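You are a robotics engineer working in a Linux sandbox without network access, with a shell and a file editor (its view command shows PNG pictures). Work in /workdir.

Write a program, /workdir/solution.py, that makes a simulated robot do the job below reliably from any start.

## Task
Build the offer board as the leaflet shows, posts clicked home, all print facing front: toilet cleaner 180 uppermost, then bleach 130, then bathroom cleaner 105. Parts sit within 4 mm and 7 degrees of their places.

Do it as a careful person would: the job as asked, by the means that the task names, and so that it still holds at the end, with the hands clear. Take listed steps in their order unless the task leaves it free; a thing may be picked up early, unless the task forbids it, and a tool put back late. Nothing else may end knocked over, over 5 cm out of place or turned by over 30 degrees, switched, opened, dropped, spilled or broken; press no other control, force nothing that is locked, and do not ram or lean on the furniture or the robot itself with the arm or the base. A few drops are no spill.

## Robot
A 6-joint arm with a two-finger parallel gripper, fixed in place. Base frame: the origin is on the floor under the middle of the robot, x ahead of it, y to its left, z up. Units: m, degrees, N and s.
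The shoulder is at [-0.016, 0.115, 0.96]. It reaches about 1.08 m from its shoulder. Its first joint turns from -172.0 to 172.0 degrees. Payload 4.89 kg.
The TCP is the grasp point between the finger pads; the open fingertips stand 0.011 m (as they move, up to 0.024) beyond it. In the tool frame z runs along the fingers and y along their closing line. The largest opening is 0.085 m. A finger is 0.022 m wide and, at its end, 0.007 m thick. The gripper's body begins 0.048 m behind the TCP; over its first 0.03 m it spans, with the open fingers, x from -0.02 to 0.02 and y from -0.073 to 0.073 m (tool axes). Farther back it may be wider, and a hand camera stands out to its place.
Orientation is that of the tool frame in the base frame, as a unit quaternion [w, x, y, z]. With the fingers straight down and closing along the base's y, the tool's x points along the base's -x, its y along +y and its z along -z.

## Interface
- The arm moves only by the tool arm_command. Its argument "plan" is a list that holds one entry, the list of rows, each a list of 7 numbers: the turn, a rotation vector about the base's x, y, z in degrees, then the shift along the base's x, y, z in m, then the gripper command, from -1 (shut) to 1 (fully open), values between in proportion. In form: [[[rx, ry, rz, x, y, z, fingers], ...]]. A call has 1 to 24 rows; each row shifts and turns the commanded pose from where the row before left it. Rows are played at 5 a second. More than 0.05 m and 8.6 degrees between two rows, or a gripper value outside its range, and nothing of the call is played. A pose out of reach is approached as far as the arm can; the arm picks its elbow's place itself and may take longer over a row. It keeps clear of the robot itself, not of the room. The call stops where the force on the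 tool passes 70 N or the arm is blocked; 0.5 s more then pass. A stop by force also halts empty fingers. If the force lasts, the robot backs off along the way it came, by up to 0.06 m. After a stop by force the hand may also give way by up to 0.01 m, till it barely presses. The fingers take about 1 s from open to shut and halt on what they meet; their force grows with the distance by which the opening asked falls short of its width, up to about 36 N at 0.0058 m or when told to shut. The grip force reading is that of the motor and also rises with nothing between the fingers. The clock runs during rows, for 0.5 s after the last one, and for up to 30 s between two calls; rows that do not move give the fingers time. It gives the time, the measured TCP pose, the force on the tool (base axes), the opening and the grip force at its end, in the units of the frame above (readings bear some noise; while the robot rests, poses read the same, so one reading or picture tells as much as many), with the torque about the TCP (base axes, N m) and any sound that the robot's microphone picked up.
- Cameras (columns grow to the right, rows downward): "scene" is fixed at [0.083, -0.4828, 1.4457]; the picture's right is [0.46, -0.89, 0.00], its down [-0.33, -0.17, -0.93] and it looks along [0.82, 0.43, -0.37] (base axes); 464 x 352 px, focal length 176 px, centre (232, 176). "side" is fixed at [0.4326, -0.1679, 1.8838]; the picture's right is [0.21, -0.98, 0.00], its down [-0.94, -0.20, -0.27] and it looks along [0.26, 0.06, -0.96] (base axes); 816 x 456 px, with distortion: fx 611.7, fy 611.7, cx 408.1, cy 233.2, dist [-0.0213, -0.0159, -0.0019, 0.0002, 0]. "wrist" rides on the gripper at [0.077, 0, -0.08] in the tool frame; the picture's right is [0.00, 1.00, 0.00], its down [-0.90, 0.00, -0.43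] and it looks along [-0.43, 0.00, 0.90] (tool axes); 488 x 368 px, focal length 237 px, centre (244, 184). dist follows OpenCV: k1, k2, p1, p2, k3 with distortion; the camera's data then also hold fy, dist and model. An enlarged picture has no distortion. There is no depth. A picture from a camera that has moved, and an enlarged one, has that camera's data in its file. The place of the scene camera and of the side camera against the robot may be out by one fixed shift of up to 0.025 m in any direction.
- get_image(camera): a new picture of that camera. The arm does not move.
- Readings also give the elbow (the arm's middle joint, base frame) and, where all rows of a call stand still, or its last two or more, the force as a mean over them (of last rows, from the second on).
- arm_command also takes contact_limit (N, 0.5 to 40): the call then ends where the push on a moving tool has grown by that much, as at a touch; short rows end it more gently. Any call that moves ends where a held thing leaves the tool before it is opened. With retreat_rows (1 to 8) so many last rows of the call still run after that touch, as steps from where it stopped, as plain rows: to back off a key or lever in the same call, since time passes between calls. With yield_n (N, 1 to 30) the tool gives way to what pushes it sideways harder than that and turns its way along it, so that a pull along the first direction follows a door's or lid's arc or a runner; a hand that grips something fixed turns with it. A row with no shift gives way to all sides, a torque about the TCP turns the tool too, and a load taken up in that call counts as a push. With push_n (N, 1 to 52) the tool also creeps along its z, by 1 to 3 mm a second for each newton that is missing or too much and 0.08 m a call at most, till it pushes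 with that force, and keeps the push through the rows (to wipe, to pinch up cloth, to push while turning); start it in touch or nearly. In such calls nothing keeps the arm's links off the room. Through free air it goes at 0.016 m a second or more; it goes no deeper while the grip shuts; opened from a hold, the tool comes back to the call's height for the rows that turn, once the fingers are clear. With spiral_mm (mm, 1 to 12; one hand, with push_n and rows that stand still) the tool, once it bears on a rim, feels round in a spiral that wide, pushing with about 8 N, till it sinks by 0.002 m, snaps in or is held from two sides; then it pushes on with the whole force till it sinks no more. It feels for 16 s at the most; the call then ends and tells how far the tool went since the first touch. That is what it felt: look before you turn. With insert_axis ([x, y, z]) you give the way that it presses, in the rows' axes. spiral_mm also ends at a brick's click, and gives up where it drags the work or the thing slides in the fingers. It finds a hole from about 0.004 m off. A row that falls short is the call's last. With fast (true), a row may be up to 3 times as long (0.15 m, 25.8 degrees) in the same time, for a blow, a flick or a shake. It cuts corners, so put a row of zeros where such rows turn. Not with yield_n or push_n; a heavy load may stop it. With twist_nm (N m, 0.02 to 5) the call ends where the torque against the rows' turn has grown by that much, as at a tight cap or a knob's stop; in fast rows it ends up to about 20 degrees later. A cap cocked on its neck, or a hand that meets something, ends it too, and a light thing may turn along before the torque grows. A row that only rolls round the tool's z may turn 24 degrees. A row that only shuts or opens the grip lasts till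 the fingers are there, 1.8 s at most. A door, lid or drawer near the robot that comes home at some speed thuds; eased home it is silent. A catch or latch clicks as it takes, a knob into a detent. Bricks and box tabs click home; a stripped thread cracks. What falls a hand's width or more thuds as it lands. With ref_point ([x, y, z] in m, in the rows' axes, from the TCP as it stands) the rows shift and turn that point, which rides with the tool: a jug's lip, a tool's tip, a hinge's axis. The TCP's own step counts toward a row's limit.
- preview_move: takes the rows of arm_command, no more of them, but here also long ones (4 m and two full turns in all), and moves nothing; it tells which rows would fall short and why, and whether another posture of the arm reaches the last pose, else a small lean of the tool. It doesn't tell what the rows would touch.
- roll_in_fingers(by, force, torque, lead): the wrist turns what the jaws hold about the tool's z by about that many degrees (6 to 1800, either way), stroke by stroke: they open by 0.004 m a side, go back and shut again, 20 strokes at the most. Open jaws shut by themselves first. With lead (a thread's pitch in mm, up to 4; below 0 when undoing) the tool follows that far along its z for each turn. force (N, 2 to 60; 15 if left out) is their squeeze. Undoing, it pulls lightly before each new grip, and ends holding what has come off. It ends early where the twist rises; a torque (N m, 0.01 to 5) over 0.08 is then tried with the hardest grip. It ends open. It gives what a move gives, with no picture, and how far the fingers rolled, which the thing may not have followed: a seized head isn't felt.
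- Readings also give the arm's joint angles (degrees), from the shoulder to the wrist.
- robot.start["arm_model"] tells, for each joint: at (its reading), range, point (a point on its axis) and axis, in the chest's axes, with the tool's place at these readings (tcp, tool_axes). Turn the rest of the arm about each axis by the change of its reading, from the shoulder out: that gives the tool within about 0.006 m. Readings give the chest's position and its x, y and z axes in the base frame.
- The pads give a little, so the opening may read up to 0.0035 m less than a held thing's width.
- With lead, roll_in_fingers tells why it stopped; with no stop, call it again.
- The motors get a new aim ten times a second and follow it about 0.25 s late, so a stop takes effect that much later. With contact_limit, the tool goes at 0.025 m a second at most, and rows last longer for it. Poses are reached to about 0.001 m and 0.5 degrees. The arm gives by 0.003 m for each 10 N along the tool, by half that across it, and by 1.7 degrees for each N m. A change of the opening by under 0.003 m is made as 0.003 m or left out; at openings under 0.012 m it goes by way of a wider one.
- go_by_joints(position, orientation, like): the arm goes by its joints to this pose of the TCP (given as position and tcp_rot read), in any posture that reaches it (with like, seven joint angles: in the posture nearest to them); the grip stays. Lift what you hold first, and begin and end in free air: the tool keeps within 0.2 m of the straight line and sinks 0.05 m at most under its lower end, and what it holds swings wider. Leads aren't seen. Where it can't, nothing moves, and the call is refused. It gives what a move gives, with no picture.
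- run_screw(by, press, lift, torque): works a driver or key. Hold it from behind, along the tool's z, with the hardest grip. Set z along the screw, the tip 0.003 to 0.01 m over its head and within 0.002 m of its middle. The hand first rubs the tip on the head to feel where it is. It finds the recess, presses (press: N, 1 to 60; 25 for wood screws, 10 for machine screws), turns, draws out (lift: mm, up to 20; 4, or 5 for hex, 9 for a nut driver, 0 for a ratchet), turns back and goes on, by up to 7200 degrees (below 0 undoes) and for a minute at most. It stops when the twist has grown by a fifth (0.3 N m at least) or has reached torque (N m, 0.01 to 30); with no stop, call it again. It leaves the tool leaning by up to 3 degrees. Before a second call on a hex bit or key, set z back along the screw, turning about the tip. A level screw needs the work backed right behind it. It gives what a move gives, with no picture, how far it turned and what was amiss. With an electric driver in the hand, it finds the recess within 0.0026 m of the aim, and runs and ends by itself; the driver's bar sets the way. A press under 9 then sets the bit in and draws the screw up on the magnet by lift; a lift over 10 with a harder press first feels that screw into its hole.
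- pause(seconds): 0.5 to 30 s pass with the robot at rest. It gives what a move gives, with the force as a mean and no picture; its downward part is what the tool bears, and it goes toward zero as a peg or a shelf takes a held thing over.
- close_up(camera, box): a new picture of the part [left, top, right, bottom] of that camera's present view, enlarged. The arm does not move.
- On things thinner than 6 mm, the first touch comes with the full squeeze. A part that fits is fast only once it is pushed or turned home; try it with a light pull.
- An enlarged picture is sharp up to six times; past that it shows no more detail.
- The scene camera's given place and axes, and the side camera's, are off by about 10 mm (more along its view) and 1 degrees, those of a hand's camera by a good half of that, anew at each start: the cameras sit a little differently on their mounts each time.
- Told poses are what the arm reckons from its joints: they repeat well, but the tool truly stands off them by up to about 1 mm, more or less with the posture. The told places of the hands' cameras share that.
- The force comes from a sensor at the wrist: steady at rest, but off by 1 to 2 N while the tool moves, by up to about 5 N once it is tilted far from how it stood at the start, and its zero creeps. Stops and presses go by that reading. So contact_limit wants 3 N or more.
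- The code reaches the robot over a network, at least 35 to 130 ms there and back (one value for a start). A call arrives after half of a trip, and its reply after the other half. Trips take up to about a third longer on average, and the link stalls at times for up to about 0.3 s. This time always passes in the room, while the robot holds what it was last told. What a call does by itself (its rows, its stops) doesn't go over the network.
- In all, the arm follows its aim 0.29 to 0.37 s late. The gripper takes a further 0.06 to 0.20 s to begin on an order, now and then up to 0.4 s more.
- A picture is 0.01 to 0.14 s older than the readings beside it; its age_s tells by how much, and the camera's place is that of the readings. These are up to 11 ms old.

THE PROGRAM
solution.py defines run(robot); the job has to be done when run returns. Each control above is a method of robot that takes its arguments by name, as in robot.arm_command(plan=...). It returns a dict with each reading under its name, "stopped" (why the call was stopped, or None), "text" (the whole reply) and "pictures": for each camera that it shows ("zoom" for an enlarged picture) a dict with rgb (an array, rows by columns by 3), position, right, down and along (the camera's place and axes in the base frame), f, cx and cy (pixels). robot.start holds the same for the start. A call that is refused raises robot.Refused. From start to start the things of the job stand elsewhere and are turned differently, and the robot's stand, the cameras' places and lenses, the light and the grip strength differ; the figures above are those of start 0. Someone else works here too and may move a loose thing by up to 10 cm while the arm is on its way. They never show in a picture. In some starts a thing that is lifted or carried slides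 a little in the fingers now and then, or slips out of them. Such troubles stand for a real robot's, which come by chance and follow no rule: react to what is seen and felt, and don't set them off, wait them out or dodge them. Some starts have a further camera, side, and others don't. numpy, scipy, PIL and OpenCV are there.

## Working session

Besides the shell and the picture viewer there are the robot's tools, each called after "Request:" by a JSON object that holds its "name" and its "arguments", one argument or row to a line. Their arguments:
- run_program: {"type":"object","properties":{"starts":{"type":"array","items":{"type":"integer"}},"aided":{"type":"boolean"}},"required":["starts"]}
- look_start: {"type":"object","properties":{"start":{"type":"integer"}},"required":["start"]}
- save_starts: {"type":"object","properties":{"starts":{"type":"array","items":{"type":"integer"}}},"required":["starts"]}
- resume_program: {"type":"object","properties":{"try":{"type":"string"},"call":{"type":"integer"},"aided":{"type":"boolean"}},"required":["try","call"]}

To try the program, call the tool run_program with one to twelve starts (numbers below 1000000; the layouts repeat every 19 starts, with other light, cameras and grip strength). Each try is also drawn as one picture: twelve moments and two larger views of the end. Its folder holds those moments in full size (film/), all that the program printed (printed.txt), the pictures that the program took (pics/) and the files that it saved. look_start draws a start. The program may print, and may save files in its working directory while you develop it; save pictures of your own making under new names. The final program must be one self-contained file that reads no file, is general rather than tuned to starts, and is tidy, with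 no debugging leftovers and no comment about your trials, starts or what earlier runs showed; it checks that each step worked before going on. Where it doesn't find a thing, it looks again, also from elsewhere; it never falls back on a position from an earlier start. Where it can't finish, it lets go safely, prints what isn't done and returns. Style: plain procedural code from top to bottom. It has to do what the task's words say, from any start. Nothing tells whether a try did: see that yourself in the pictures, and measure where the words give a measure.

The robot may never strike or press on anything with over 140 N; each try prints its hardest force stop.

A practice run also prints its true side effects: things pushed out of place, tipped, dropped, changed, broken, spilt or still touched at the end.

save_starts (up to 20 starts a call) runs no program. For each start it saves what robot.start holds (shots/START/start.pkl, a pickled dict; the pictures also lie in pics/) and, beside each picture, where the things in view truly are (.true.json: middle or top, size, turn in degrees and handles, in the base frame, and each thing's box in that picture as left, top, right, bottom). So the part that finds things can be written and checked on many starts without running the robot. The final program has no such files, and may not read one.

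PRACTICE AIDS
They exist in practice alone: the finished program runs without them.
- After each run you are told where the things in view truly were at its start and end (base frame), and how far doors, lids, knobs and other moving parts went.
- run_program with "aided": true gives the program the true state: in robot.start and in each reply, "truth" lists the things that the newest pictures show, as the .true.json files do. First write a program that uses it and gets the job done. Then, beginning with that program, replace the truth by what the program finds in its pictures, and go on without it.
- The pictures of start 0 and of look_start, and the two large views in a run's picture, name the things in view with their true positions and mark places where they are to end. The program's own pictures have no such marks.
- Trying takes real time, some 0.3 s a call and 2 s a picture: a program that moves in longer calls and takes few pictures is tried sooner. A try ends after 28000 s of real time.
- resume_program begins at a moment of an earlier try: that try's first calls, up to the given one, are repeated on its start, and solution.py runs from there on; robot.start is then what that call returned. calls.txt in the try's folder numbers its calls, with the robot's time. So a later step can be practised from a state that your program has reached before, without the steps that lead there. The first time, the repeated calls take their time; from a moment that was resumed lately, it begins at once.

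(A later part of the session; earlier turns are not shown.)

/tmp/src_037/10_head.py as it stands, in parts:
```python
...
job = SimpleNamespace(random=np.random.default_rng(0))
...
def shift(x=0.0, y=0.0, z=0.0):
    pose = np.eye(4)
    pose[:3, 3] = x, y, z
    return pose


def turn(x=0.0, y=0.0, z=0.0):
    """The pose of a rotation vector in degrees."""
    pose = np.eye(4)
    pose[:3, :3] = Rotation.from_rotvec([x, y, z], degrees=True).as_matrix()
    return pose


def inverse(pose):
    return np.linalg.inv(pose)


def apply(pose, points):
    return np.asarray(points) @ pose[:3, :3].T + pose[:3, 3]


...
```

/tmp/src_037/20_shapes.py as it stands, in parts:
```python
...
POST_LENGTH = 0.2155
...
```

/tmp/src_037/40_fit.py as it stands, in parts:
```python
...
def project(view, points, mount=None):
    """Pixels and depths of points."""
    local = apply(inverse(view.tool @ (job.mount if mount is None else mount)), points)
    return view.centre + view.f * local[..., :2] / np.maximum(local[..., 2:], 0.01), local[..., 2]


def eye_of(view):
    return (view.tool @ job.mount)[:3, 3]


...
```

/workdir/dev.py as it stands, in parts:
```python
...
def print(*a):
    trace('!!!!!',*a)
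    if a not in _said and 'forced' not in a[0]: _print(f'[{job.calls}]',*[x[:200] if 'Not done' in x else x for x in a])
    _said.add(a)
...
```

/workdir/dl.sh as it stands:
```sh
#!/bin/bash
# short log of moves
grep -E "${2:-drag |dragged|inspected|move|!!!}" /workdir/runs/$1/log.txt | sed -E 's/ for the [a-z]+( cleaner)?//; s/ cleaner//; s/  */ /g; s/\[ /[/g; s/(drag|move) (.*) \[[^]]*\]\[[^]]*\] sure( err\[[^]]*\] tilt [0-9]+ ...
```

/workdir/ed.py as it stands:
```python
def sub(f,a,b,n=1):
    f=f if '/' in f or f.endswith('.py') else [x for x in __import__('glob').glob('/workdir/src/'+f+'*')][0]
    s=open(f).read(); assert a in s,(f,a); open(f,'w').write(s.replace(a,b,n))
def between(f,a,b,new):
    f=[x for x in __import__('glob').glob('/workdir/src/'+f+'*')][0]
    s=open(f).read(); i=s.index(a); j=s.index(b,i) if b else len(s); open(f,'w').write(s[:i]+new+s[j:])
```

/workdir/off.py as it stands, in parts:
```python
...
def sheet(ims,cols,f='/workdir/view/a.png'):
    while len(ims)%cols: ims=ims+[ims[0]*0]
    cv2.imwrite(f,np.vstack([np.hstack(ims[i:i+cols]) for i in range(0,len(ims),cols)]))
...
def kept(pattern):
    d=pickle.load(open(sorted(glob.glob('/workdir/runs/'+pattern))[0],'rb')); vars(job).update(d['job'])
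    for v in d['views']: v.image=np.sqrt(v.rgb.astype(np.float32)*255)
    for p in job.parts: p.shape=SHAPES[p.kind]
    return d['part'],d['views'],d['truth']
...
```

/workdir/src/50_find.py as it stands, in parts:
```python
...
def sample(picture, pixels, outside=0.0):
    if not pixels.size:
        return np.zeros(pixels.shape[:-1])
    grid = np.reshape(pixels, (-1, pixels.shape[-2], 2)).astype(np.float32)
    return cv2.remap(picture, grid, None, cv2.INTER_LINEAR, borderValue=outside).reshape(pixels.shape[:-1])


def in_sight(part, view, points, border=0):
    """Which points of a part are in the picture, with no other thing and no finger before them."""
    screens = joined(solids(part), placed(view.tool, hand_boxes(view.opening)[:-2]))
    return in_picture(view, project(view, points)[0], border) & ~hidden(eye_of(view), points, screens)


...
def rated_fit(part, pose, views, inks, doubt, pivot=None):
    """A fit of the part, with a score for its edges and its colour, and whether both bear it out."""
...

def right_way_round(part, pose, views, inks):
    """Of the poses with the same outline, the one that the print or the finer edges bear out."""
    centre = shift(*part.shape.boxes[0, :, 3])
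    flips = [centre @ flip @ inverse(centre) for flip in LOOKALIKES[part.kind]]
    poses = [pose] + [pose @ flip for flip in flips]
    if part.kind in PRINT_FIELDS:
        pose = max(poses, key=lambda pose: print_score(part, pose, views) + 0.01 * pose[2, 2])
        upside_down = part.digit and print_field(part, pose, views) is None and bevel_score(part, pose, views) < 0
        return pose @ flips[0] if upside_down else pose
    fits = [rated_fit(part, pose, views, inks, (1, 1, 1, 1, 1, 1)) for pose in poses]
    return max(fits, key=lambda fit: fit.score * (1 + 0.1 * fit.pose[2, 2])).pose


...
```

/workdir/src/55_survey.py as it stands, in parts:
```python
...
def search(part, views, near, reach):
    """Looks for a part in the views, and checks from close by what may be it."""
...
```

```bash
cd /workdir && cat src/70_handle*
```

```text
# ---------------------------------------------------------------- taking and fitting one part

# Sideways offsets (mm) that are tried in turn when a part does not go in.
SEARCH = [(0, 0), (0, 0), (1.4, 0), (-1.4, 0), (0, 1.8), (0, -1.8), (2.8, 0), (-2.8, 0), (1.4, 1.8), (-1.4, -1.8)]
FROM_ABOVE = [turn()] + [turn(x=lean) @ turn(z=yaw) for lean in (0, -15, -30) for yaw in (90, -90)]
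FROM_THE_FRONT = [turn(y=-pitch) for pitch in (40, 35, 30, 25)]


def confirm_before_grip(part):
    """Corrects the part's pose by a look from just over it; it must not have been moved."""
    view = snap(points_of(part, part.pose), 0.025)
    inks = [unexplained(part, view)]
    fit = rated_fit(part, part.pose, [view], inks, (2, 2, 0.5, 0.3, 0.3, 1.5))
    other = rated_fit(part, part.pose, [view], inks, (12, 12, 0.5, 0.3, 0.3, 4))
    trace("before grip", fit.support, fit.contrast, fit.score, inverse(part.pose) @ fit.pose, "other", other.score, inverse(part.pose) @ other.pose)
    keep("before", part, [view])
    moved = distance(other.pose, fit.pose) > 0.003 and other.score > 1.25 * fit.score + 1
    if not fit.good or moved or distance(fit.pose, part.pose) > 0.005:
        raise Setback("it is no longer where it was")
    part.pose = resting(part, fit.pose)


def fit_in_hand(view, depths=np.arange(0, 0.025, 0.003), benefit=0.1):
    """A fit of the held part, and whether it has slid down by one of the depths or turned in the fingers."""
    part, pose, things = job.held, view.tool @ job.in_hand, solids()
    pivot = view.tool @ shift(z=fingertip(job.opening) - 0.007)
    firm = fit_shape(part.shape, pose, [view], (0.6, 0.6, 0.8, 0.4, 0.7, 0.4), things, pivot)
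    seeds = [shift(z=-sunk) @ pivot @ turn(y=swung) @ inverse(pivot) @ pose
             for sunk, swung in product(depths, (0, 4, -4, 9, -9))]
    fits = [fit_shape(part.shape, seed, [view], (0.7, 0.6, 1.2, 0.4, 1.8, 0.4), things, pivot) for seed in seeds]
    slid = max(fits, key=lambda fit: fit.support * min(fit.weight / max(firm.weight, 1), 1) ** 0.5
               - 0.01 * angle(fit.pose, pose))
    best = slid if slid.support > firm.support + benefit else firm
    trace("in hand", firm.support, firm.evidence, inverse(pose) @ firm.pose, "SLID" if best is slid else "", slid.support, slid.evidence, inverse(pose) @ slid.pose)
    keep("hand", part, [view])
    if best.support < 0.3:
        raise Setback("it does not show in the fingers as expected")
    return best, best is slid


def measure_in_hand(view, *options):
    """Corrects how the held part sits in the fingers. True if it has slid."""
    fit, slid = fit_in_hand(view, *options)
    job.in_hand = inverse(view.tool) @ fit.pose
    return slid


def pick(part, move):
    """Takes the part and lifts it. If it is not in the fingers as planned, it is put back."""
    grip, job.move, job.asked_opening = move.grip, move, move.opening
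    travel(part.pose @ grip.tool @ shift(z=-STANDOFF))
    confirm_before_grip(part)
    tool = part.pose @ grip.tool
    feel_to(tool @ inverse(job.tool) @ job.aim, 6)
    set_fingers(0.0)
    trace("gripped", job.opening, job.force, inverse(tool) @ job.tool)
    if not max(grip.width - 0.004, 0.002) < job.opening < grip.width + 0.003:
        set_fingers(move.opening)
        raise Setback("the fingers did not close on it as expected")
    job.in_hand = shift(*(inverse(job.tool) @ tool)[:3, 3] * (1, 0, 1)) @ inverse(grip.tool)
    job.held, part.clicked, taken_at = part, False, job.aim
    get_clear(LIFT)
    if part.kind in ("panel", "header"):
        try:
            fit_in_hand(snap(points_of(part, job.tool @ job.in_hand), 0.02))
        except Setback:
            play(line(job.aim, taken_at, 0.005), contact_limit=4)
            let_go()
            raise


def measure_parent(parent, view):
    """Corrects the pose of what the held part goes into."""
    blockers = joined(solids(parent), placed(view.tool @ job.in_hand, job.held.shape.boxes))
    fit = fit_shape(parent.shape, parent.pose, [view], (1, 1, 0.3, 0.15, 0.15, 0.3), blockers)
    trace("parent", fit.support, fit.evidence, inverse(parent.pose) @ fit.pose)
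    if fit.support > 0.4:
        move_part(parent, fit.pose)


def settle(pose):
    """Brings the held part to the pose, from a little above, again till its foot is right."""
    target = pose @ inverse(job.in_hand)
    if angle(job.tool, target) > 0.45:
        aim = target @ inverse(job.tool) @ job.aim
    else:
        aim = shift(*(pose - job.tool @ job.in_hand)[:3, 3]) @ job.aim
    for _ in range(4):
        above = shift(z=0.005) @ aim
        if not play(line(job.aim, above, 0.005) + line(above, aim, 0.003), rest=2, contact_limit=5):
            return
        miss = (pose - job.tool @ job.in_hand)[:3, 3]
        trace("settle", miss * 1000, turn_between(job.tool, target))
        if np.linalg.norm(miss[:2]) < 0.0005:
            return
        aim = shift(*0.8 * miss) @ aim


def height_over(goal):
    return (job.tool @ job.in_hand)[2, 3] - goal[2, 3]


def press(force, free, till_click=False):
    """Pushes down in short steps, giving way sideways. True at that force, False if the hand sinks instead."""
    start = job.tool[2, 3]
    for _ in range(18):
        load = job.force - free
        if load[2] > force or (till_click and job.clicked):
            return True
        if start - job.tool[2, 3] > 0.004:
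            break
        aside = np.clip(0.00012 * load[:2] * (np.abs(load[:2]) > 2), -0.001, 0.001)
        play([shift(*aside, -0.002) @ job.aim], rest=2)
        trace("press", (job.tool[2, 3] - start) * 1000, job.force - free)
    return False


def ease_off():
    """Takes the push off without lifting the hand."""
    play(line(job.aim, shift(z=max(job.tool[2, 3] - job.aim[2, 3], 0)) @ job.aim, 0.004), rest=2)


def lower(goal, near_enough):
    """Lowers the held part till it bears. True if it got near enough to the goal's height."""
    free = job.force
    for _ in range(6):
        play(line(job.aim, shift(z=-height_over(goal) - 0.004) @ job.aim, 0.004), contact_limit=4)
        stopped_at = height_over(goal)
        trace("down", inverse(goal) @ job.tool @ job.in_hand, job.force - free)
        bears = press(2.5 if stopped_at < near_enough else 8, free)
        if height_over(goal) < (near_enough if bears else -0.002) or height_over(goal) > stopped_at - 0.001:
            break
    ease_off()
    return height_over(goal) < near_enough


def let_go():
    """Opens the fingers a little and draws them back."""
    part, job.held = job.held, None
    part.pose, part.sure = job.tool @ job.in_hand, False
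    set_fingers(release_opening(job.move.grip))
    feel_to(drawn_back(job.aim, STANDOFF), 8)


def grip_in_hand():
    return SimpleNamespace(tool=inverse(job.in_hand), width=job.move.grip.width)


def held_view(place):
    mouth = apply(pose_of(place), place.entry * UP)
    return snap(np.r_[points_of(job.held, job.tool @ job.in_hand), [mouth]], 0.02)


def beside(goal, x, y, z):
    """The pose moved along its own level axes and upward."""
    heading = turn(z=np.degrees(np.arctan2(goal[1, 0], goal[0, 0])))
    return shift(*apply(heading, (x, y, z))) @ goal


def feel_rim(place):
    """Stands the held part on the rim of its seat, which tells how low it hangs in the fingers."""
    rim = beside(pose_of(place), -0.005, 0, place.entry)
    feel_to(shift(z=0.022 - height_over(rim)) @ job.aim, 25)
    settle(shift(z=0.022) @ rim)
    lower(rim, 0.03)
    trace("rim", height_over(rim) * 1000)
    job.in_hand = inverse(job.tool) @ shift(z=-height_over(rim)) @ job.tool @ job.in_hand
    measure_in_hand(held_view(place), (-0.002, 0, 0.002), 0.06)


def put(part, place):
    """Carries the held part over the place, lines it up, lowers it in and lets go."""
    travel(shift(z=place.entry + HOVER) @ pose_of(place) @ inverse(job.in_hand))
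    view = held_view(place)
    doubtful = measure_in_hand(view)
    if place.parent:
        measure_parent(place.parent, view)
    goal = shift(z=fall_at(place, grip_in_hand())) @ pose_of(place)
    near_enough = np.clip(place.entry - 0.0025, 0.0045, 0.006) if place.entry else 0.02
    for x, y in np.array(SEARCH) / 1000:
        if doubtful and 0 < place.entry < 0.02:
            feel_rim(place)
        settle(beside(goal, x, y, place.entry + 0.004))
        if lower(goal, near_enough):
            break
        doubtful = True
        if not 0 < place.entry < 0.02:
            measure_in_hand(held_view(place))
    else:
        raise Setback("it does not go in")
    trace("seated", inverse(goal) @ job.tool @ job.in_hand)
    let_go()


def touching(point, way, turns):
    """The roomiest tool pose, turned in one of these ways, at which the shut fingers touch the point."""
    tools = []
    for axes in (levelled(job.base.pose) @ one @ DOWNWARD for one in turns):
        pads = corners(placed(axes, hand_boxes(0)[:2])).reshape(-1, 3)
        foremost = pads[pads @ way > (pads @ way).max() - 0.0005].mean(0)
        tools.append(shift(*(point - foremost)) @ axes)
    return max(tools, key=lambda tool: min(clearance([tool, shift(*-HOVER * way) @ tool], hand_boxes(0)[4:], obstacles()), 0.012))


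def push_home(part):
    """Pushes a part down its guides with the shut fingers, a post till it clicks."""
    job.asked_opening, job.clicked = 0.0, False
    tool = touching(apply(part.pose, corners(part.shape.boxes)[..., 2].max() * UP), -UP, FROM_ABOVE)
    job.in_hand = inverse(tool) @ part.pose
    travel(shift(z=0.025) @ tool)
    play([], rest=2)
    free = job.force
    lower(goal_of(part), 0.003)
    if part.kind == "post":
        press(58, free, till_click=True)
        part.clicked = job.clicked or height_over(goal_of(part)) < 0.0005
    part.pose, part.sure = shift(z=(job.tool @ job.in_hand - part.pose)[2, 3]) @ part.pose, False
    trace("pushed", job.clicked, height_over(goal_of(part)) * 1000)
    play(line(job.aim, shift(z=0.04) @ job.tool, 0.008), rest=1)


def room_on_floor(part, pose):
    """The gap between a loose part at this pose and what stands beside it; -1 if it would leave the tray."""
    things, points = obstacles(part), points_of(part, part.pose)
    walls = things[corners(things)[..., 2].max(1) > points[:, 2].min() + 0.003]
    x, y, _ = apply(inverse(job.tray), [middle_of(part, part.pose), middle_of(part, pose)]).T
    now, then = np.maximum(-0.205 - x, np.abs(y) - 0.33)
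    return gap(placed(pose, part.shape.boxes), walls, 0.05) if then < max(now + 0.001, 0) else -1.0


def first_free_drag(part, points, ways, press=-UP):
    """The first of the ways along which the shut fingers can drag one of the points, with their pose; else None."""
    tools = [touching(point, press, FROM_ABOVE + FROM_THE_FRONT[1::2] + [turn(y=20)]) for point in points]
    for way, tool in product(ways, tools):
        if room_along([shift(z=HOVER) @ tool, tool, shift(*way) @ tool], hand_boxes(0), obstacles(part), 0.01) > 0.002:
            return tool, way
    return None


def rolling_drag(part):
    """The drag that rolls a fallen panel onto its foot, by the upper end of that foot; else None.

    On its back, the flat of the fingertips takes the ledge's corner. Face down, only their rear edge may bear on it.
    """
    toward_foot = -part.pose[:3, 2] * (1, 1, 0)
    if part.kind != "panel" or np.linalg.norm(toward_foot) < 0.5:
        return None
    toward_foot /= np.linalg.norm(toward_foot)
    face_down = part.pose[2, 0] > 0
    pivot, x, z = (-0.028, 0.002, 0.006) if face_down else (0.002, -0.028, LEDGE_TOP)
    upright = levelled(part.pose @ shift(x=pivot)) @ shift(x=-pivot)
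    if room_on_floor(part, upright) < -0.005:
        return None
    points = apply(part.pose, [(x, y, z) for y in (0, 0.02, -0.02)])
    way = toward_foot * ((apply(upright, (x, 0, z)) - points[0]) @ toward_foot)
    return first_free_drag(part, points, (way, 0.8 * way), -UP - 0.2 * toward_foot * face_down)


def freeing_drag(part):
    """A drag by the top of a part that takes it to more room, out of a spot where it can't be gripped."""
    least, options = min(room_on_floor(part, part.pose), 0.003) - 0.001, []
    for yaw in range(0, 360, 30):
        for length in np.arange(0.015, 0.11, 0.015):
            way = apply(turn(z=yaw), length * X)
            room = room_on_floor(part, shift(*way) @ part.pose)
            if room < least:
                break
            options.append((room - 0.05 * abs(length - 0.04) + 0.005 * job.random.random(), way))
    points = points_of(part, part.pose)
    top = points[points[:, 2] > points[:, 2].max() - 0.003]
    ways = [way for _, way in sorted(options, key=lambda option: -option[0])]
    return first_free_drag(part, [top.mean(0), *(0.3 * top.mean(0) + 0.7 * top[:4])], ways)


def drag(part, tool, way):
    """Presses the shut fingers lightly on a loose part and draws them along the way."""
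    job.asked_opening = 0.0
    trace("drag", part, inverse(job.tray) @ tool, way * 1000)
    travel(shift(z=HOVER) @ tool)
    play(line(job.aim, shift(z=-0.004) @ tool, 0.003), contact_limit=3)
    trace("touched", (job.tool - tool)[:3, 3] * 1000, job.force)
    play([job.aim] * 4 + line(job.aim, shift(*way) @ job.aim, 0.001), push_n=4, insert_axis=(-UP).tolist())
    trace("dragged", (job.tool - tool)[:3, 3] * 1000, job.force)
    job.aim, part.pose, part.sure = job.tool, shift(*way / 2) @ part.pose, False
    play(line(job.aim, shift(z=STANDOFF) @ job.aim, 0.01), rest=1)


def confirm_after_release(part):
    """Measures the part by a look from where the hand has drawn back to."""
    view = snap(points_of(part, part.pose), 0.015)
    lean = 3 if part.kind in ("tile", "star") else 0.5
    fit = rated_fit(part, part.pose, [view], [unexplained(part, view)], (0.7, 1.2, 1, 0.5, lean, 0.7), part.pose)
    trace("left", fit.support, fit.contrast, inverse(goal_of(part)) @ fit.pose)
    keep("left", part, [view])
    if fit.good or fit.support > 0.6:
        part.pose, part.sure = fit.pose, True


def misfit(part):
    """How far the part is from its seat: sideways and upward (m), and turned (degrees)."""
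    goal = min((part.parent.pose @ seat for seat in seats_of(part)), key=lambda goal: angle(goal, part.pose))
    off = middle_of(part, part.pose) - middle_of(part, goal) if part.kind == "star" else (part.pose - goal)[:3, 3]
    return np.linalg.norm(off[:2]), off[2], angle(goal, part.pose)


def is_seated(part):
    aside, high, turned = misfit(part)
    near = aside < 0.0033 and abs(high) < 0.0028 and turned < (12 if part.digit else 5)
    return near and (part.clicked or part.kind != "post")


def is_stuck_in_guides(part):
    aside, high, turned = misfit(part)
    return aside < 0.006 and turned < 12 and high < part.entry - 0.003 and (high > 0.002 or part.kind == "post")


def confirm_print(part):
    """Reads the front of a seated part, and turns its pose round if the print says so."""
    if part.kind in PRINT_FIELDS and go_to_view(middle_of(part, part.pose), 0, 50, 0.22):
        views = [snap(points_of(part, part.pose))]
        trace("print", print_score(part, part.pose, views), lettering(print_field(part, part.pose, views)))
        keep("print", part, views)
        part.pose = right_way_round(part, part.pose, views, [])
        if shows_other_digit(part, part.pose, views):
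            raise Setback("it shows another digit")
```

```bash
cd /workdir && cat src/75_fig* src/80_main*
```

```text
# ---------------------------------------------------------------- standing the figures and the star upright
# They can lean in their slots by more than is allowed, and jolts to the board make them do so.

LEAN_FORWARD, LEAN_BACK = -4.7, 5.0


def fitted(kind):
    return [part for part in job.parts if part.kind == kind and part.home]


def lean_of(part):
    """How far the part leans back, in degrees."""
    return np.degrees(np.arcsin(part.pose[:3, 2] @ job.base.pose[:3, 0]))


def leans(part):
    return part.home and not LEAN_FORWARD < lean_of(part) < LEAN_BACK


def measure_standing(parts):
    """Finds how parts stand in their slots, by slanting views from both sides."""
    seats, views = [goal_of(part) for part in parts], [[] for _ in parts]
    for yaw in (40, -40) if parts else ():
        if go_to_view(np.mean([middle_of(part, seat) for part, seat in zip(parts, seats)], 0), yaw, 60, 0.25):
            for part, seat, pictures in zip(parts, seats, views):
                pictures.append(snap(points_of(part, seat)))
    for part, seat, pictures in zip(parts, seats, views):
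        fits = [fit_shape(part.shape, seat @ turn(y=lean), pictures, (0.7, 1, 0.7, 0.3, 2, 0.5), solids(part), seat)
                for lean in (-8, -4, 0, 4, 7)]
        fit = max(fits, key=lambda fit: fit.support)
        keep("figure", part, pictures) if part is parts[-1] else None
        if fit.support > 0.35:
            part.pose = fit.pose
        else:
            lose(part, part.pose)
        trace("figure", fit.support, part)


def creep_to(tool):
    """Takes the hand the last millimetres to a pose, slowly and without overshooting."""
    for _ in range(6):
        miss = (tool - job.tool)[:3, 3]
        if np.linalg.norm(miss[:2]) < 0.0004:
            return
        play(line(job.aim, shift(*0.75 * miss) @ job.aim, 0.0004), rest=1)


def tip_back(part, lean):
    """Pushes against the front of a part with the shut fingers, till it leans back this far."""
    job.asked_opening, back = 0.0, job.base.pose[:3, 0]
    hinge = levelled(job.base.pose)
    hinge[:3, 3] = apply(part.pose, part.entry / 2 * UP)
    spot = apply(hinge @ turn(y=lean), (-0.0026, 0, part.shape.middle[2] + 0.0085))
    tool = touching(spot, back, FROM_THE_FRONT)
    travel(shift(*-HOVER * back) @ tool)
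    feel_to(shift(*-0.009 * back) @ tool, 5)
    creep_to(tool)
    trace("tipped", part.name, lean, (job.tool - tool)[:3, 3] * 1000)
    play(line(job.aim, shift(*-0.004 * back) @ job.aim, 0.0005))
    feel_to(shift(*-HOVER * back) @ tool, 10)


def room_beside(figure):
    """The side of a figure (1 is left) with more room for a finger, and how much is to spare there."""
    rooms = {1: 0.004, -1: 0.004}
    for other in fitted("tile"):
        aside = apply(inverse(figure.pose), other.pose[:3, 3])[1]
        if other.parent is figure.parent and 0 < abs(aside) < 0.045 and other is not figure:
            rooms[np.sign(aside)] = min(abs(aside) - 0.033, 0.0039)
    return max(rooms.items(), key=lambda room: room[1])


def drag_forward(figure):
    """Puts a finger against the side of a figure that leans back, and draws it forward."""
    job.asked_opening, (back, left) = 0.04, job.base.pose[:3, :2].T
    side, room = room_beside(figure)
    midway = apply(figure.pose, (0.0022, side * (0.02 + room / 2 + job.asked_opening / 2), 0.024))
    tool = touching(midway, back, FROM_THE_FRONT[:3]) @ shift(z=fingertip(0) - fingertip(job.asked_opening))
    travel(shift(*-HOVER * back) @ tool)
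    feel_to(shift(*-0.008 * back) @ tool, 5)
    for aside in (0, 0.0008, -0.0008):
        creep_to(shift(*(aside * left - 0.007 * back)) @ tool)
        free = job.force
        if play(line(job.aim, shift(*0.0075 * back) @ job.aim, 0.001), rest=1, contact_limit=3):
            if (job.force - free) @ back > -1.5:
                against = shift(*-side * (room / 2 + 0.003) * left) @ job.aim
                drawn = shift(*(-side * 0.001 * left - 0.012 * back)) @ against
                play(line(job.aim, against, 0.001) + [against] + line(against, drawn, 0.003), rest=1)
                break
        trace("blocked", figure.name, job.force - free)
    trace("dragged", figure.name, side, room * 1000)
    feel_to(shift(*-HOVER * back) @ tool, 10)


def stand_up(kind):
    """Rights the parts of a kind that lean too far. True if all stood well to begin with."""
    aims = {part.name: 1.3 for part in fitted(kind)}
    measure_standing(fitted(kind))
    for turn_number in range(12):
        # A finger beside a figure can upset its neighbours, so that comes first, from the middle out.
        leaning = sorted(filter(leans, fitted(kind)), key=lambda part: (lean_of(part) < 0, part.seat[1, 3] != SLOT_Y[1]))
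        if not leaning:
            return turn_number == 0
        tipped = [part for part in leaning if lean_of(part) < 0]
        for part in leaning:
            try:
                if lean_of(part) < 0:
                    tip_back(part, aims[part.name])
                elif part.digit:
                    drag_forward(part)
                else:
                    part.home = False
            except Setback as setback:
                print(f"{part.name}: {setback}")
                recover()
        measure_standing(fitted(kind))
        for part in filter(leans, tipped):
            aims[part.name] = np.clip(aims[part.name] - np.sign(lean_of(part)), -0.7, 4.3)
    return False


# ---------------------------------------------------------------- the job

ATTEMPTS = 20


def set_down(part):
    """Frees the hand of a part: at a halfway place if one serves, else on what is right below."""
    try:
        get_clear(0.01)
        places = open_places(part) + (standing_places(part) if job.move.place.final else [])
        costs = [placing_cost(place, grip_in_hand(), obstacles()) for place in places]
        if min(costs, default=np.inf) < np.inf:
            put(part, places[np.argmin(costs)])
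    except Setback as setback:
        print(f"{part.name}: {setback}")
    if job.held:
        play(line(job.aim, shift(z=job.tray[2, 3] + TRAY_TOP - job.aim[2, 3]) @ job.aim, 0.005), contact_limit=4)
        let_go()


def recover():
    """Brings the hand, empty, into free air after a setback."""
    job.aim = job.tool
    try:
        if job.held:
            set_down(job.held)
        get_clear(0.0)
    except Setback as setback:
        print(f"While drawing back: {setback}")


def carry(part, move):
    trace("move", part, move.cost, move.grip.tool, "to", "final" if move.place.final else inverse(job.tray) @ pose_of(move.place))
    pick(part, move)
    put(part, move.place)


def swap_with_twin(part):
    """Lets an equal loose part stand in for this one, if there is any."""
    twins = [other for other in known_parts(part) if not other.home and other.parent
             and (other.kind, other.colour, other.digit) == (part.kind, part.colour, part.digit)]
    for twin in twins[:1]:
        part.pose, part.sure, twin.pose, twin.sure = twin.pose, twin.sure, part.pose, part.sure
    return bool(twins)


def advance(part, whim):
    """One step that brings a located part nearer to its seat."""
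    if is_stuck_in_guides(part):
        push_home(part)
        confirm_after_release(part)
    elif move := next_move(part, whim):
        carry(part, move)
        if move.place.final:
            confirm_after_release(part)
    elif stroke := rolling_drag(part):
        drag(part, *stroke)
    elif move := best_move(part, open_places(part), obstacles(part), whim + 2):
        carry(part, move)
    elif stroke := freeing_drag(part):
        drag(part, *stroke)
    elif not swap_with_twin(part):
        raise Setback("there is no way to take hold of it")


def fit_part(part):
    """Brings one part to its seat, starting again after each setback. False if that fails."""
    job.wanted, setbacks = part, []
    for _ in range(ATTEMPTS):
        trace("=====", part)
        try:
            if not part.sure:
                locate(part)
            if is_seated(part):
                confirm_print(part)
            if is_seated(part):
                goal = goal_of(part)
                part.pose, part.home = goal @ shift(y=(inverse(goal) @ part.pose)[1, 3] * (part.kind == "panel")), True
                return True
            advance(part, 0.5 * len(setbacks))
        except Setback as setback:
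            print(f"{part.name}: {setback}")
            part.sure = False
            setbacks.append(setback)
            recover()
            if sum(isinstance(setback, Missing) for setback in setbacks) > 1:
                break
    return False


def clear_the_back():
    """Brings caps to the front that the finished board would put out of the hand's reach."""
    board = joined(*[placed(goal_of(p), p.shape.boxes) for p in job.parts if p.parent and p.kind != "cap"])
    for cap in [part for part in job.parts if part.kind == "cap"]:
        for attempt in range(4):
            try:
                locate(cap)
                places = open_places(cap)
                later = best_move(cap, places, joined(obstacles(cap), board))
                now = best_move(cap, places, obstacles(cap), 0.5 * attempt)
                if now and (not later or later.cost > now.cost + 2):
                    carry(cap, now)
                break
            except Setback as setback:
                print(f"{cap.name}: {setback}")
                cap.sure = False
                recover()


def prepare(robot):
    job.robot, job.held, job.wanted, job.clicked, job.refuted = robot, None, None, False, []
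    note(robot.start)
    job.aim, job.asked_opening = job.tool, FULL_OPENING
    picture = robot.start["pictures"]["wrist"]
    job.mount = job.told_mount = inverse(job.tool) @ camera_pose(picture)
    job.lens = as_view(picture)
    list_parts()


def build():
    """Fits the parts in their order and rights what leans; all that has come loose is fitted again."""
    kit = [part for part in job.parts if part.parent]
    for _ in range(5):
        for part in kit:
            checkpoint() if not part.home else None
            if not part.home and not fit_part(part):
                return
        checkpoint()
        stand_up("tile")
        untouched = stand_up("star")
        for star in fitted("star"):
            star.home = is_seated(star)
        if untouched and all(part.home and not leans(part) for part in kit):
            return


def run(robot):
    prepare(robot)
    try:
        survey()
        clear_the_back()
        build()
        go_to_view(apply(job.base.pose, (0, 0, 0.12)), 0, 55, 0.38)
    except Exception as error:  # Whatever went wrong, nothing may stay in the hand.
        print(f"Stopped: {error!r}")
        trace(_tb.format_exc())
        with suppress(robot.Refused):
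            recover()
    faults = [f"{part.name} is not in place" for part in job.parts if part.parent and not part.home]
    faults += [f"{part.name} leans" for part in job.parts if part.parent and leans(part)]
    print("Not done: " + ", ".join(faults) if faults else "The offer board is built.")
```

```bash
cd /workdir && ls runs | tail -12; ./dl.sh 045_start114 "=====|inspected|move|!!!|pushed|DROPPED|seated|left " | head -50; cat off.py; cat /tmp/v1.py
```

```text
043_start102
044_start109
045_start110
045_start111
045_start112
045_start113
045_start114
045_start115
045_start116
045_start117
045_start118
045_start119
[33] find left post [0.63/0.08/32]
[33] seen left post [59.8 -224.8 -20. ][0.2 0.1 0.9] sure
[33] find cap of the left post [0.45/0.50/10, 0.76/0.63/30, 0.80/0.69/26, 0.45/0.58/11, 0.61/0.64/23, 0.61/0.65/25, 0.50/0.47/10, 0.39/0.80/
[33] seen cap of the left post [87.3 130.9 -22. ][0. -0. 49.4] err[-1. 1. -1.] tilt 0/0
[40] find cap of the left post [0.58/0.78/36, 0.58/0.78/36, 0.25/0.52/3, 0.15/0.76/-3, 0.21/0.59/1, 0.31/0.68/8, 0.32/0.67/8, 0.33/0.71/8, 0
[40] inspected cap of the left post [87.8 130.7 -22. ][0. 0. 49.3] sure err[-0. 0. -1.] tilt 0/0
[40] move 2.11 [-0. 0. 27.1][-0. -180. -0.] to [-160. 105. -22.][0. 0. 0.]
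[53] seated [0.2 -0.2 -0.8][-0.3 0. 0.2]
[62] inspected cap of the right post [-29.6 -263.2 -21.6][-0.7 0.7 -54. ] sure err[-0. 0. -1.] tilt 1/0
[62] ===== left post [59.8 -224.8 -20. ][0.2 0.1 0.9] sure
[62] move 0.00307 [-0. 0. 206.7][-0. -180. 0.] to final
[69] DROPPED at 15 of 18 [-0.4 109.6 162.6]
[69] !!!!! left post: forced drop
[70] ===== left post LOST
[77] find left post [0.20/0.02/0, 0.20/0.02/0, 0.45/0.38/20, 0.48/0.47/22, 0.49/0.45/23, 0.38/0.52/12, 0.53/0.64/20, 0.50/0.52/23, 0.41/0.50
[77] inspected left post [52.7 307. 15.2][88.5 -16.9 5.3] sure
[77] move 2.1 [0. 12. 162.][100.8 100.8 -41.8] to final
[97] seated [0.1 0.1 -1. ][0.2 0.1 -0.2]
[100] left 0.683 0.475 [0.3 0. -0.9][0.2 0. -0.2]
[100] ===== left post [-0.2 111.7 -15.6][0.2 0.1 -0.2] sure
[122] pushed False 1
[124] left 0.492 0.107 [0.6 -0.6 -1. ][-0.1 0.1 0. ]
[124] ===== left post [0.1 111.1 -15.7][-0.1 0.1 0. ] sure
[145] pushed False 1.11
[147] left 0.509 0.106 [0.7 -1.1 -1.1][0.1 -0.4 0.1]
[147] ===== left post [0.1 110.5 -15.9][0. -0.4 0.1] sure
[168] pushed False 1.17
[170] left 0.516 0.121 [1.2 -1.1 -0.7][0.1 0.1 0.1]
[170] ===== left post [0.7 110.6 -15.5][0. 0.1 0.1] sure
[191] pushed False 1.31
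[193] left 0.508 0.116 [1.3 -1.1 -0.8][-0.1 -0.1 0.1]
[193] ===== left post [0.7 110.6 -15.6][-0.1 -0.1 0.1] sure
[213] pushed False 0.919
[215] left 0.517 0.114 [1.4 -1.2 -1. ][0.1 -0.1 0. ]
[215] ===== left post [0.8 110.5 -15.8][0. -0.1 0. ] sure
[235] pushed False 1.02
[237] left 0.494 0.105 [1.6 -1.3 -0.8][0. -0. 0.1]
[237] ===== left post [1. 110.4 -15.6][-0. -0. 0.1] sure
[257] pushed False 1.11
[259] left 0.497 0.119 [1.7 -1.1 -0.6][0.1 -0.1 0.2]
[259] ===== left post [1.2 110.6 -15.4][0. -0.1 0.2] sure
[280] pushed False 1.15
[282] left 0.477 0.123 [1.9 -1.3 -0.6][-0. -0. 0.3]
[282] ===== left post [1.2 110.6 -13.6][0. -0.1 0.2]
[289] find left post [0.53/0.46/38, 0.53/0.45/39, 0.20/0.08/-0, 0.24/-0.02/4, 0.18/0.06/-2, 0.26/-0.06/7, 0.26/0.04/8, 0.20/0.08/1, 0.28/0.0
[289] inspected left post [0.8 109.8 -15.7][-0.1 -0. -0.3] sure
[310] pushed False 1.12
[312] left 0.529 0.113 [1.7 -1.5 -0.8][-0.1 -0.1 -0.1]
[312] ===== left post [1.1 110.2 -15.5][-0.2 -0.1 -0.1] sure
[332] pushed False 1.12
import glob,pickle,time,sys,json
exec(''.join(open(f).read() for f in sorted(glob.glob('/workdir/src/[0-8]*.py'))))
np.set_printoptions(suppress=True,linewidth=170,precision=4)
def fmt(T): return f"{(T[:3,3]*1000).round(1)}{turn_between(np.eye(4),T).round(1)}"
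VERBOSE=[False]
def trace(*a):
    if VERBOSE[0]: print(*[fmt(x) if isinstance(x,np.ndarray) and x.shape==(4,4) else f'{x:.3g}' if isinstance(x,float) else (x.name+(' LOST' if x.pose is None else fmt(inverse(job.tray)@x.pose))) if isinstance(x,SimpleNamespace) else x for x in a])
def keep(*a): pass
def overlay(view,items,k=1,blockers=joined()):
    im=cv2.resize(view.rgb[:,:,::-1],None,fx=k,fy=k,interpolation=cv2.INTER_CUBIC)
    for model,T in items:
        pts,_,_=edge_points(model,T,view,blockers)
        for u in project(view,apply(T,pts))[0]: cv2.circle(im,tuple(map(int,((u+.5)*k-.5)*16)),14,(255,0,255),-1,cv2.LINE_AA,4)
    return im
def sheet(ims,cols,f='/workdir/view/a.png'):
    while len(ims)%cols: ims=ims+[ims[0]*0]
    cv2.imwrite(f,np.vstack([np.hstack(ims[i:i+cols]) for i in range(0,len(ims),cols)]))
def truth(s):
    out={}
    for f in glob.glob(f'/workdir/shots/{s%19}/pics/*.true.json'):
        for t in json.load(open(f))['things']: out[(t['name'],tuple(t['centre']))]=t
    return list(out.values())
def load(s):
    d=pickle.load(open(glob.glob(f'/workdir/runs/02[12]_start{s}/data.pkl')[0],'rb'))
    for v in d['wide']+d['views']: v.image=np.sqrt(v.rgb.astype(np.float32)*255)
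    vars(job).update(d['job']); job.held=job.wanted=None; job.refuted=[]; job.unexplored=joined(); list_parts(); job.base.pose=d['B']; job.base.home=True
    return d
def kept(pattern):
    d=pickle.load(open(sorted(glob.glob('/workdir/runs/'+pattern))[0],'rb')); vars(job).update(d['job'])
    for v in d['views']: v.image=np.sqrt(v.rgb.astype(np.float32)*255)
    for p in job.parts: p.shape=SHAPES[p.kind]
    return d['part'],d['views'],d['truth']
STARTS=[41,42,45,47,49,50,51,53,54,39,44,56]
exec(open('/workdir/off.py').read())
part,views,tr=kept(sys.argv[1]+'*.pkl'); VERBOSE[0]=True
mid=middle_of(part,part.pose)
inks=[unexplained(part,v) for v in views]
print(len(views),[ (apply(inverse(job.tray),s)*1000).round() for s in likely_spots(part,views,inks,mid,0.02+part.shape.size/4)])
p=find(part,views,mid,0.02+part.shape.size/4,[part.pose],1.0)
print(p is not None and fmt(inverse(job.tray)@p))
sheet([overlay(v,[(part.shape,part.pose if p is None else p)]) for v in views]+[cv2.cvtColor((i*255).astype(np.uint8),cv2.COLOR_GRAY2BGR) for i in inks],len(views))
```

```bash
cd /workdir && ./dl.sh 045_start118 "inspected.*post|move|!!!|DROPPED|seated" | head -20; ls runs/045_start114/k*; cat > /tmp/s1.py <<'E'
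exec(open('/workdir/off.py').read())
ims=[]
for pat in sys.argv[1:]:
    part,views,tr=kept(pat+'*.pkl')
    ims+=[v.rgb[:,:,::-1].copy() for v in views][:3]
    print([v.rgb.shape for v in views])
sheet(ims,3)
E
python /tmp/s1.py 045_start114/k0077
```

```text
[41] inspected cap of the left post [112.8 -67.1 -22. ][0. 0. -33.8] sure err[0. 0. -0.] tilt 0/0
[41] move 2.34 [-2.8 0. 26.8][-0. 170. 0.] to [-160. 105. -22.][-0. -0. -90.]
[53] seated [-0.5 0.1 -0.7][-0.2 0.4 0. ]
[62] inspected cap of the right post [127.7 141.2 -25.5][1.8 29.7 -7.1] sure err[0. 0. -1.] tilt 30/29
[62] move 3.57 [-8.8 -0. 26.3][-0. 150. -0.] to [-160. -95. -22.][0. 0. 0.]
[74] seated [0.3 -0. -0. ][0.2 0.3 -0.1]
[76] move 0.000568 [-0. -0. 206.7][0. -180. -0.] to final
[83] DROPPED at 15 of 19 [-1.3 109.5 163.5]
[83] !!!!! left post: forced drop
[91] inspected left post [-2.8 322.3 1.7][86.7 -0.7 1.5] sure
[91] move 1.21 [0. 12. 122.][100.8 -100.8 41.8] to final
[94] !!!!! left post: it is no longer where it was
[102] inspected left post [-3.5 322.5 2.4][87.1 0.3 0.8] sure
[102] move 1.6 [0. 12. 162.][100.8 100.8 -41.8] to final
[165] seated [0.3 2.2 -1.1][0.5 0.1 0.2]
[572] !!!!! Not done: left post is not in place, right post is not in place, bathroom panel is not in place, figure 1 is not in place, figur
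runs/045_start114/k0040_inspect.pkl
runs/045_start114/k0043_before.pkl
runs/045_start114/k0048_hand.pkl
runs/045_start114/k0062_inspect.pkl
runs/045_start114/k0064_before.pkl
runs/045_start114/k0077_inspect.pkl
runs/045_start114/k0079_before.pkl
runs/045_start114/k0086_hand.pkl
runs/045_start114/k0093_hand.pkl
runs/045_start114/k0100_left.pkl
runs/045_start114/k0124_left.pkl
runs/045_start114/k0147_left.pkl
runs/045_start114/k0170_left.pkl
runs/045_start114/k0193_left.pkl
runs/045_start114/k0215_left.pkl
runs/045_start114/k0237_left.pkl
runs/045_start114/k0259_left.pkl
runs/045_start114/k0282_left.pkl
runs/045_start114/k0289_inspect.pkl
runs/045_start114/k0312_left.pkl
runs/045_start114/k0334_left.pkl
runs/045_start114/k0356_left.pkl
runs/045_start114/k0378_left.pkl
runs/045_start114/k0400_left.pkl
runs/045_start114/k0422_left.pkl
runs/045_start114/k0446_left.pkl
runs/045_start114/k0468_left.pkl
runs/045_start114/k0491_left.pkl
runs/045_start114/k0513_left.pkl
[(368, 488, 3), (368, 488, 3), (368, 488, 3)]
```

View /workdir/view/a.png

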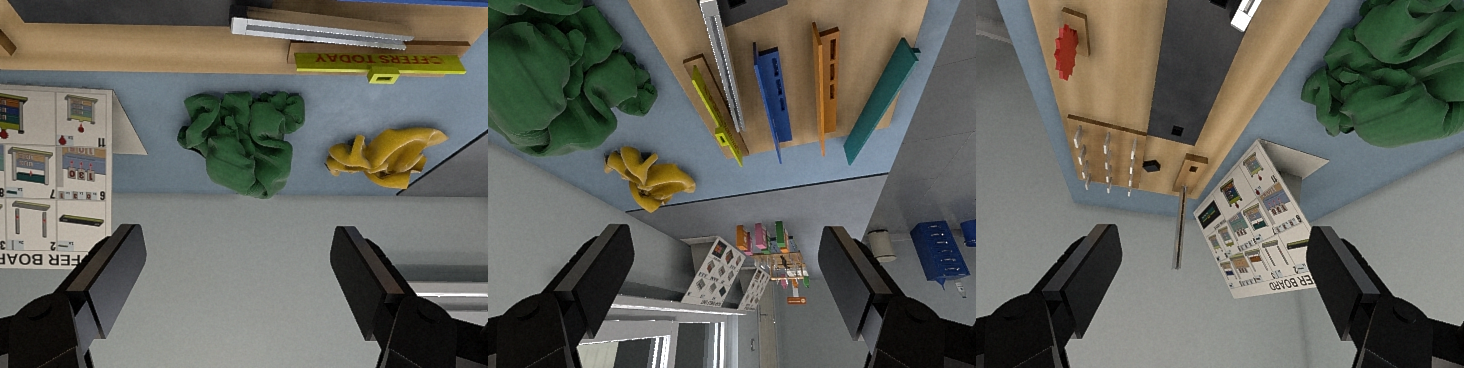

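```bash
cd /workdir && grep -l "inspected.* post .*\]\[ *-\?[0-9][0-9]\." runs/*/log.txt | head -20; grep -H "inspected [a-z]* post" runs/03[6-9]*/log.txt runs/04*/log.txt | grep -v "cap of" | cut -c1-150 | head -40; python /tmp/s1.py 045_start118/k0091 045_start118/k0102
```

```text
runs/035_start69/log.txt
runs/035_start79/log.txt
runs/035_start83/log.txt
runs/036_start88/log.txt
runs/036_start89/log.txt
runs/036_start92/log.txt
runs/036_start98/log.txt
runs/037_start101/log.txt
runs/037_start104/log.txt
runs/037_start105/log.txt
runs/037_start107/log.txt
runs/037_start108/log.txt
runs/045_start114/log.txt
runs/045_start115/log.txt
runs/045_start118/log.txt
runs/037_start104/log.txt:[85] inspected left post [  44.4 -144.5  -13.1][-10.9  84.3  10.4] sure
runs/037_start104/log.txt:[121] inspected right post [  44.5 -144.8  -13.2][-10.9  84.3  10.6] sure
runs/037_start104/log.txt:[129] inspected right post [  44.4 -144.6  -13.4][-11.   84.3  10.6] sure
runs/037_start104/log.txt:[137] inspected right post [  44.4 -144.6  -13.4][-10.9  84.4  10.6] sure
runs/037_start104/log.txt:[145] inspected right post [  44.2 -144.8  -13.2][-10.9  84.3  10.7] sure
runs/037_start104/log.txt:[153] inspected right post [  44.5 -144.7  -13.3][-11.   84.3  10.5] sure
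runs/037_start104/log.txt:[161] inspected right post [  44.4 -144.7  -13.4][-10.9  84.3  10.6] sure
runs/037_start104/log.txt:[169] inspected right post [  44.4 -144.8  -13.4][-10.9  84.3  10.7] sure
runs/037_start104/log.txt:[177] inspected right post [  44.4 -144.8  -13.3][-10.9  84.3  10.7] sure
runs/037_start104/log.txt:[185] inspected right post [  44.4 -144.8  -13.2][-11.   84.3  10.5] sure
runs/037_start104/log.txt:[193] inspected right post [  44.3 -144.7  -13.4][-11.   84.3  10.5] sure
runs/037_start104/log.txt:[201] inspected right post [  44.4 -144.6  -13.4][-10.9  84.3  10.6] sure
runs/037_start105/log.txt:[110] inspected right post [ -54.1 -269.4   -1. ][-66.5 -73.4  73.4] sure
runs/037_start108/log.txt:[69] inspected left post LOST
runs/037_start108/log.txt:[117] inspected left post [ 23.4 194.3 -27.1][-71.6  66.8  65.9] sure
runs/037_start108/log.txt:[142] inspected left post [  59.7 -320.2  -18.4][-0.1  0.1 -0.4] sure
runs/037_start108/log.txt:[168] inspected left post [  59.7 -320.3  -18.4][ -0.    0.1 179.8] sure
runs/037_start108/log.txt:[193] inspected left post [  59.8 -320.2  -18.5][-0.1  0.  -0.1] sure
runs/037_start108/log.txt:[223] inspected left post [  59.6 -320.4  -18.3][-0.1  0.  -0.4] sure
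runs/037_start108/log.txt:[249] inspected left post [  59.7 -320.7  -18.4][-0.1  0.   0.1] sure
runs/037_start108/log.txt:[276] inspected left post [  59.8 -320.2  -18.4][-0.2 -0.  -0.3] sure
runs/037_start108/log.txt:[302] inspected left post [  59.5 -320.7  -18.3][  0.1   0.2 179.8] sure
runs/037_start108/log.txt:[327] inspected left post [  59.7 -320.2  -18.5][-0.1  0.  -0.1] sure
runs/037_start109/log.txt:[110] inspected right post [  12.  -277.    27.8][-115.1   23.7  116. ] sure
runs/045_start113/log.txt:[151] inspected right post LOST
runs/045_start114/log.txt:[77] inspected left post [ 52.7 307.   15.2][ 88.5 -16.9   5.3] sure
runs/045_start114/log.txt:[289] inspected left post [  0.8 109.8 -15.7][-0.1 -0.  -0.3] sure
runs/045_start115/log.txt:[63] inspected left post [16.4 71.3  0.4][-0.   0.   8.2] sure
runs/045_start115/log.txt:[117] inspected right post [  48.6 -328.6    7. ][-89.9   6.   -6. ] sure
runs/045_start116/log.txt:[116] inspected left post LOST
runs/045_start116/log.txt:[164] inspected left post LOST
runs/045_start116/log.txt:[171] inspected left post LOST
runs/045_start118/log.txt:[91] inspected left post [ -2.8 322.3   1.7][86.7 -0.7  1.5] sure
runs/045_start118/log.txt:[102] inspected left post [ -3.5 322.5   2.4][87.1  0.3  0.8] sure
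runs/045_start119/log.txt:[63] inspected left post [  0.  110.9 -13.5][-0.1 -0.  -0. ] sure
runs/045_start119/log.txt:[92] inspected right post [  -0.1 -111.2  -13.5][-0.1  0.1 -0.7] sure
[(368, 488, 3), (368, 488, 3), (368, 488, 3)]
[(368, 488, 3), (368, 488, 3), (368, 488, 3)]
```

View /workdir/view/a.png

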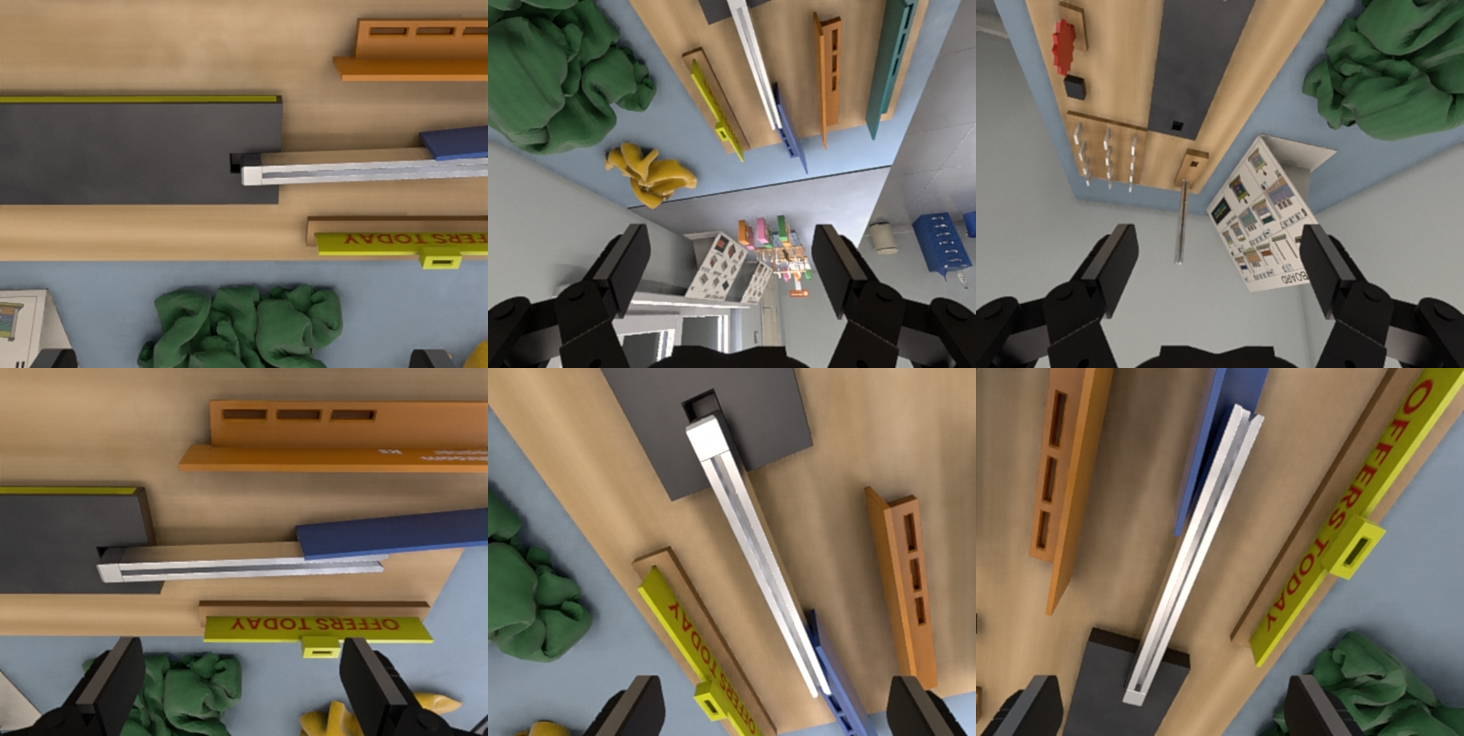

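```bash
cd /workdir && cp -r src /tmp/src_045 && cat > /tmp/e1.py <<'E'
exec(open('/workdir/ed.py').read())
sub('50','def right_way_round(','''def groove_score(post, pose, views):
    """Above 0 if the groove of a post runs out at the top of this pose, below 0 if at its foot."""
    score = 0.0
    for view, (end, inward) in product(views, ((0.0, 1), (POST_LENGTH, -1))):
        way = apply(inverse(pose @ shift(z=end)), eye_of(view))
        x, z = np.meshgrid(np.linspace(-0.0055, 0.0055, 12), (0.005, 0.008, 0.011, 0.028, 0.032, 0.036))
        points = apply(pose, np.stack([x, 0 * x + 0.012 * np.sign(way[1]), end + inward * z], -1))
        if abs(way[1]) > 0.25 * np.linalg.norm(way) and in_sight(post, view, points.reshape(-1, 3)).all():
            light = sample(view.image.mean(2), project(view, points)[0])
            at_end, farther_in = light.reshape(2, 3, -1).mean(1).std(1)
            score += inward * (0.6 * farther_in - min(at_end, 1.2 * farther_in))
    return score


def right_way_round(''')
sub('50','''    fits = [rated_fit(part, pose, views, inks, (1, 1, 1, 1, 1, 1)) for pose in poses]
''','''    if part.kind == "post":
        return poses[int(groove_score(part, pose, views) + 2 * pose[2, 2] < 0)]
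    fits = [rated_fit(part, pose, views, inks, (1, 1, 1, 1, 1, 1)) for pose in poses]
''')
E
python /tmp/e1.py; cat > /tmp/g1.py <<'E'
exec(open('/workdir/off.py').read())
import re
ims=[]
for f in sorted(glob.glob('/workdir/runs/03[5-9]*/k*_inspect.pkl')+glob.glob('/workdir/runs/04*/k*_inspect.pkl')):
    run=f.split('/')[3]; n=int(f.split('/')[4][1:5])
    L=[l for l in open(f'/workdir/runs/{run}/log.txt') if l.startswith(f'[{n}] inspected') and re.search(r'inspected \w+ post \[',l)]
    if not L or (run=='037_start104' and n>125) or (run=='037_start108' and n>200): continue
    try: part,views,tr=kept(run+'/'+f.split('/')[4])
    except Exception as e: print(f,e); continue
    v=[float(x) for x in re.findall(r'-?\d+\.\d*',L[0])][:6]
    pose=job.tray@shift(*np.array(v[:3])/1000)@turn(*v[3:])
    print(run,n,v,[round(groove_score(part,pose,[w]),1) for w in views])
E
python /tmp/g1.py
```

```text
037_start104 85 [44.4, -144.5, -13.1, -10.9, 84.3, 10.4] [0.0, np.float32(8.7), np.float32(12.7)]
037_start104 121 [44.5, -144.8, -13.2, -10.9, 84.3, 10.6] [0.0, np.float32(12.5), np.float32(4.3)]
037_start105 110 [-54.1, -269.4, -1.0, -66.5, -73.4, 73.4] [np.float32(14.1), np.float32(40.7), np.float32(26.7)]
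037_start108 117 [23.4, 194.3, -27.1, -71.6, 66.8, 65.9] [0.0, 0.0, 0.0]
037_start108 142 [59.7, -320.2, -18.4, -0.1, 0.1, -0.4] [0.0, np.float32(8.0), np.float32(13.2)]
037_start108 168 [59.7, -320.3, -18.4, -0.0, 0.1, 179.8] [0.0, np.float32(6.9), np.float32(13.8)]
037_start108 193 [59.8, -320.2, -18.5, -0.1, 0.0, -0.1] [0.0, np.float32(7.8), np.float32(14.0)]
037_start109 110 [12.0, -277.0, 27.8, -115.1, 23.7, 116.0] [np.float32(-8.0), np.float32(6.1), np.float32(6.7)]
045_start114 77 [52.7, 307.0, 15.2, 88.5, -16.9, 5.3] [np.float32(-5.7), np.float32(-7.9), 0.0]
045_start114 289 [0.8, 109.8, -15.7, -0.1, -0.0, -0.3] [0.0, np.float32(-21.0), np.float32(-19.6)]
045_start115 63 [16.4, 71.3, 0.4, -0.0, 0.0, 8.2] [np.float32(11.0), np.float32(12.1), np.float32(7.7)]
045_start115 117 [48.6, -328.6, 7.0, -89.9, 6.0, -6.0] [np.float32(24.6), np.float32(5.5), np.float32(13.1)]
045_start118 91 [-2.8, 322.3, 1.7, 86.7, -0.7, 1.5] [np.float32(-11.7), np.float32(-14.5), 0.0]
045_start118 102 [-3.5, 322.5, 2.4, 87.1, 0.3, 0.8] [np.float32(-25.4), np.float32(-29.3), np.float32(-14.4)]
045_start119 63 [0.0, 110.9, -13.5, -0.1, -0.0, -0.0] [0.0, np.float32(9.5), np.float32(14.2)]
045_start119 92 [-0.1, -111.2, -13.5, -0.1, 0.1, -0.7] [0.0, np.float32(10.9), np.float32(13.6)]
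```

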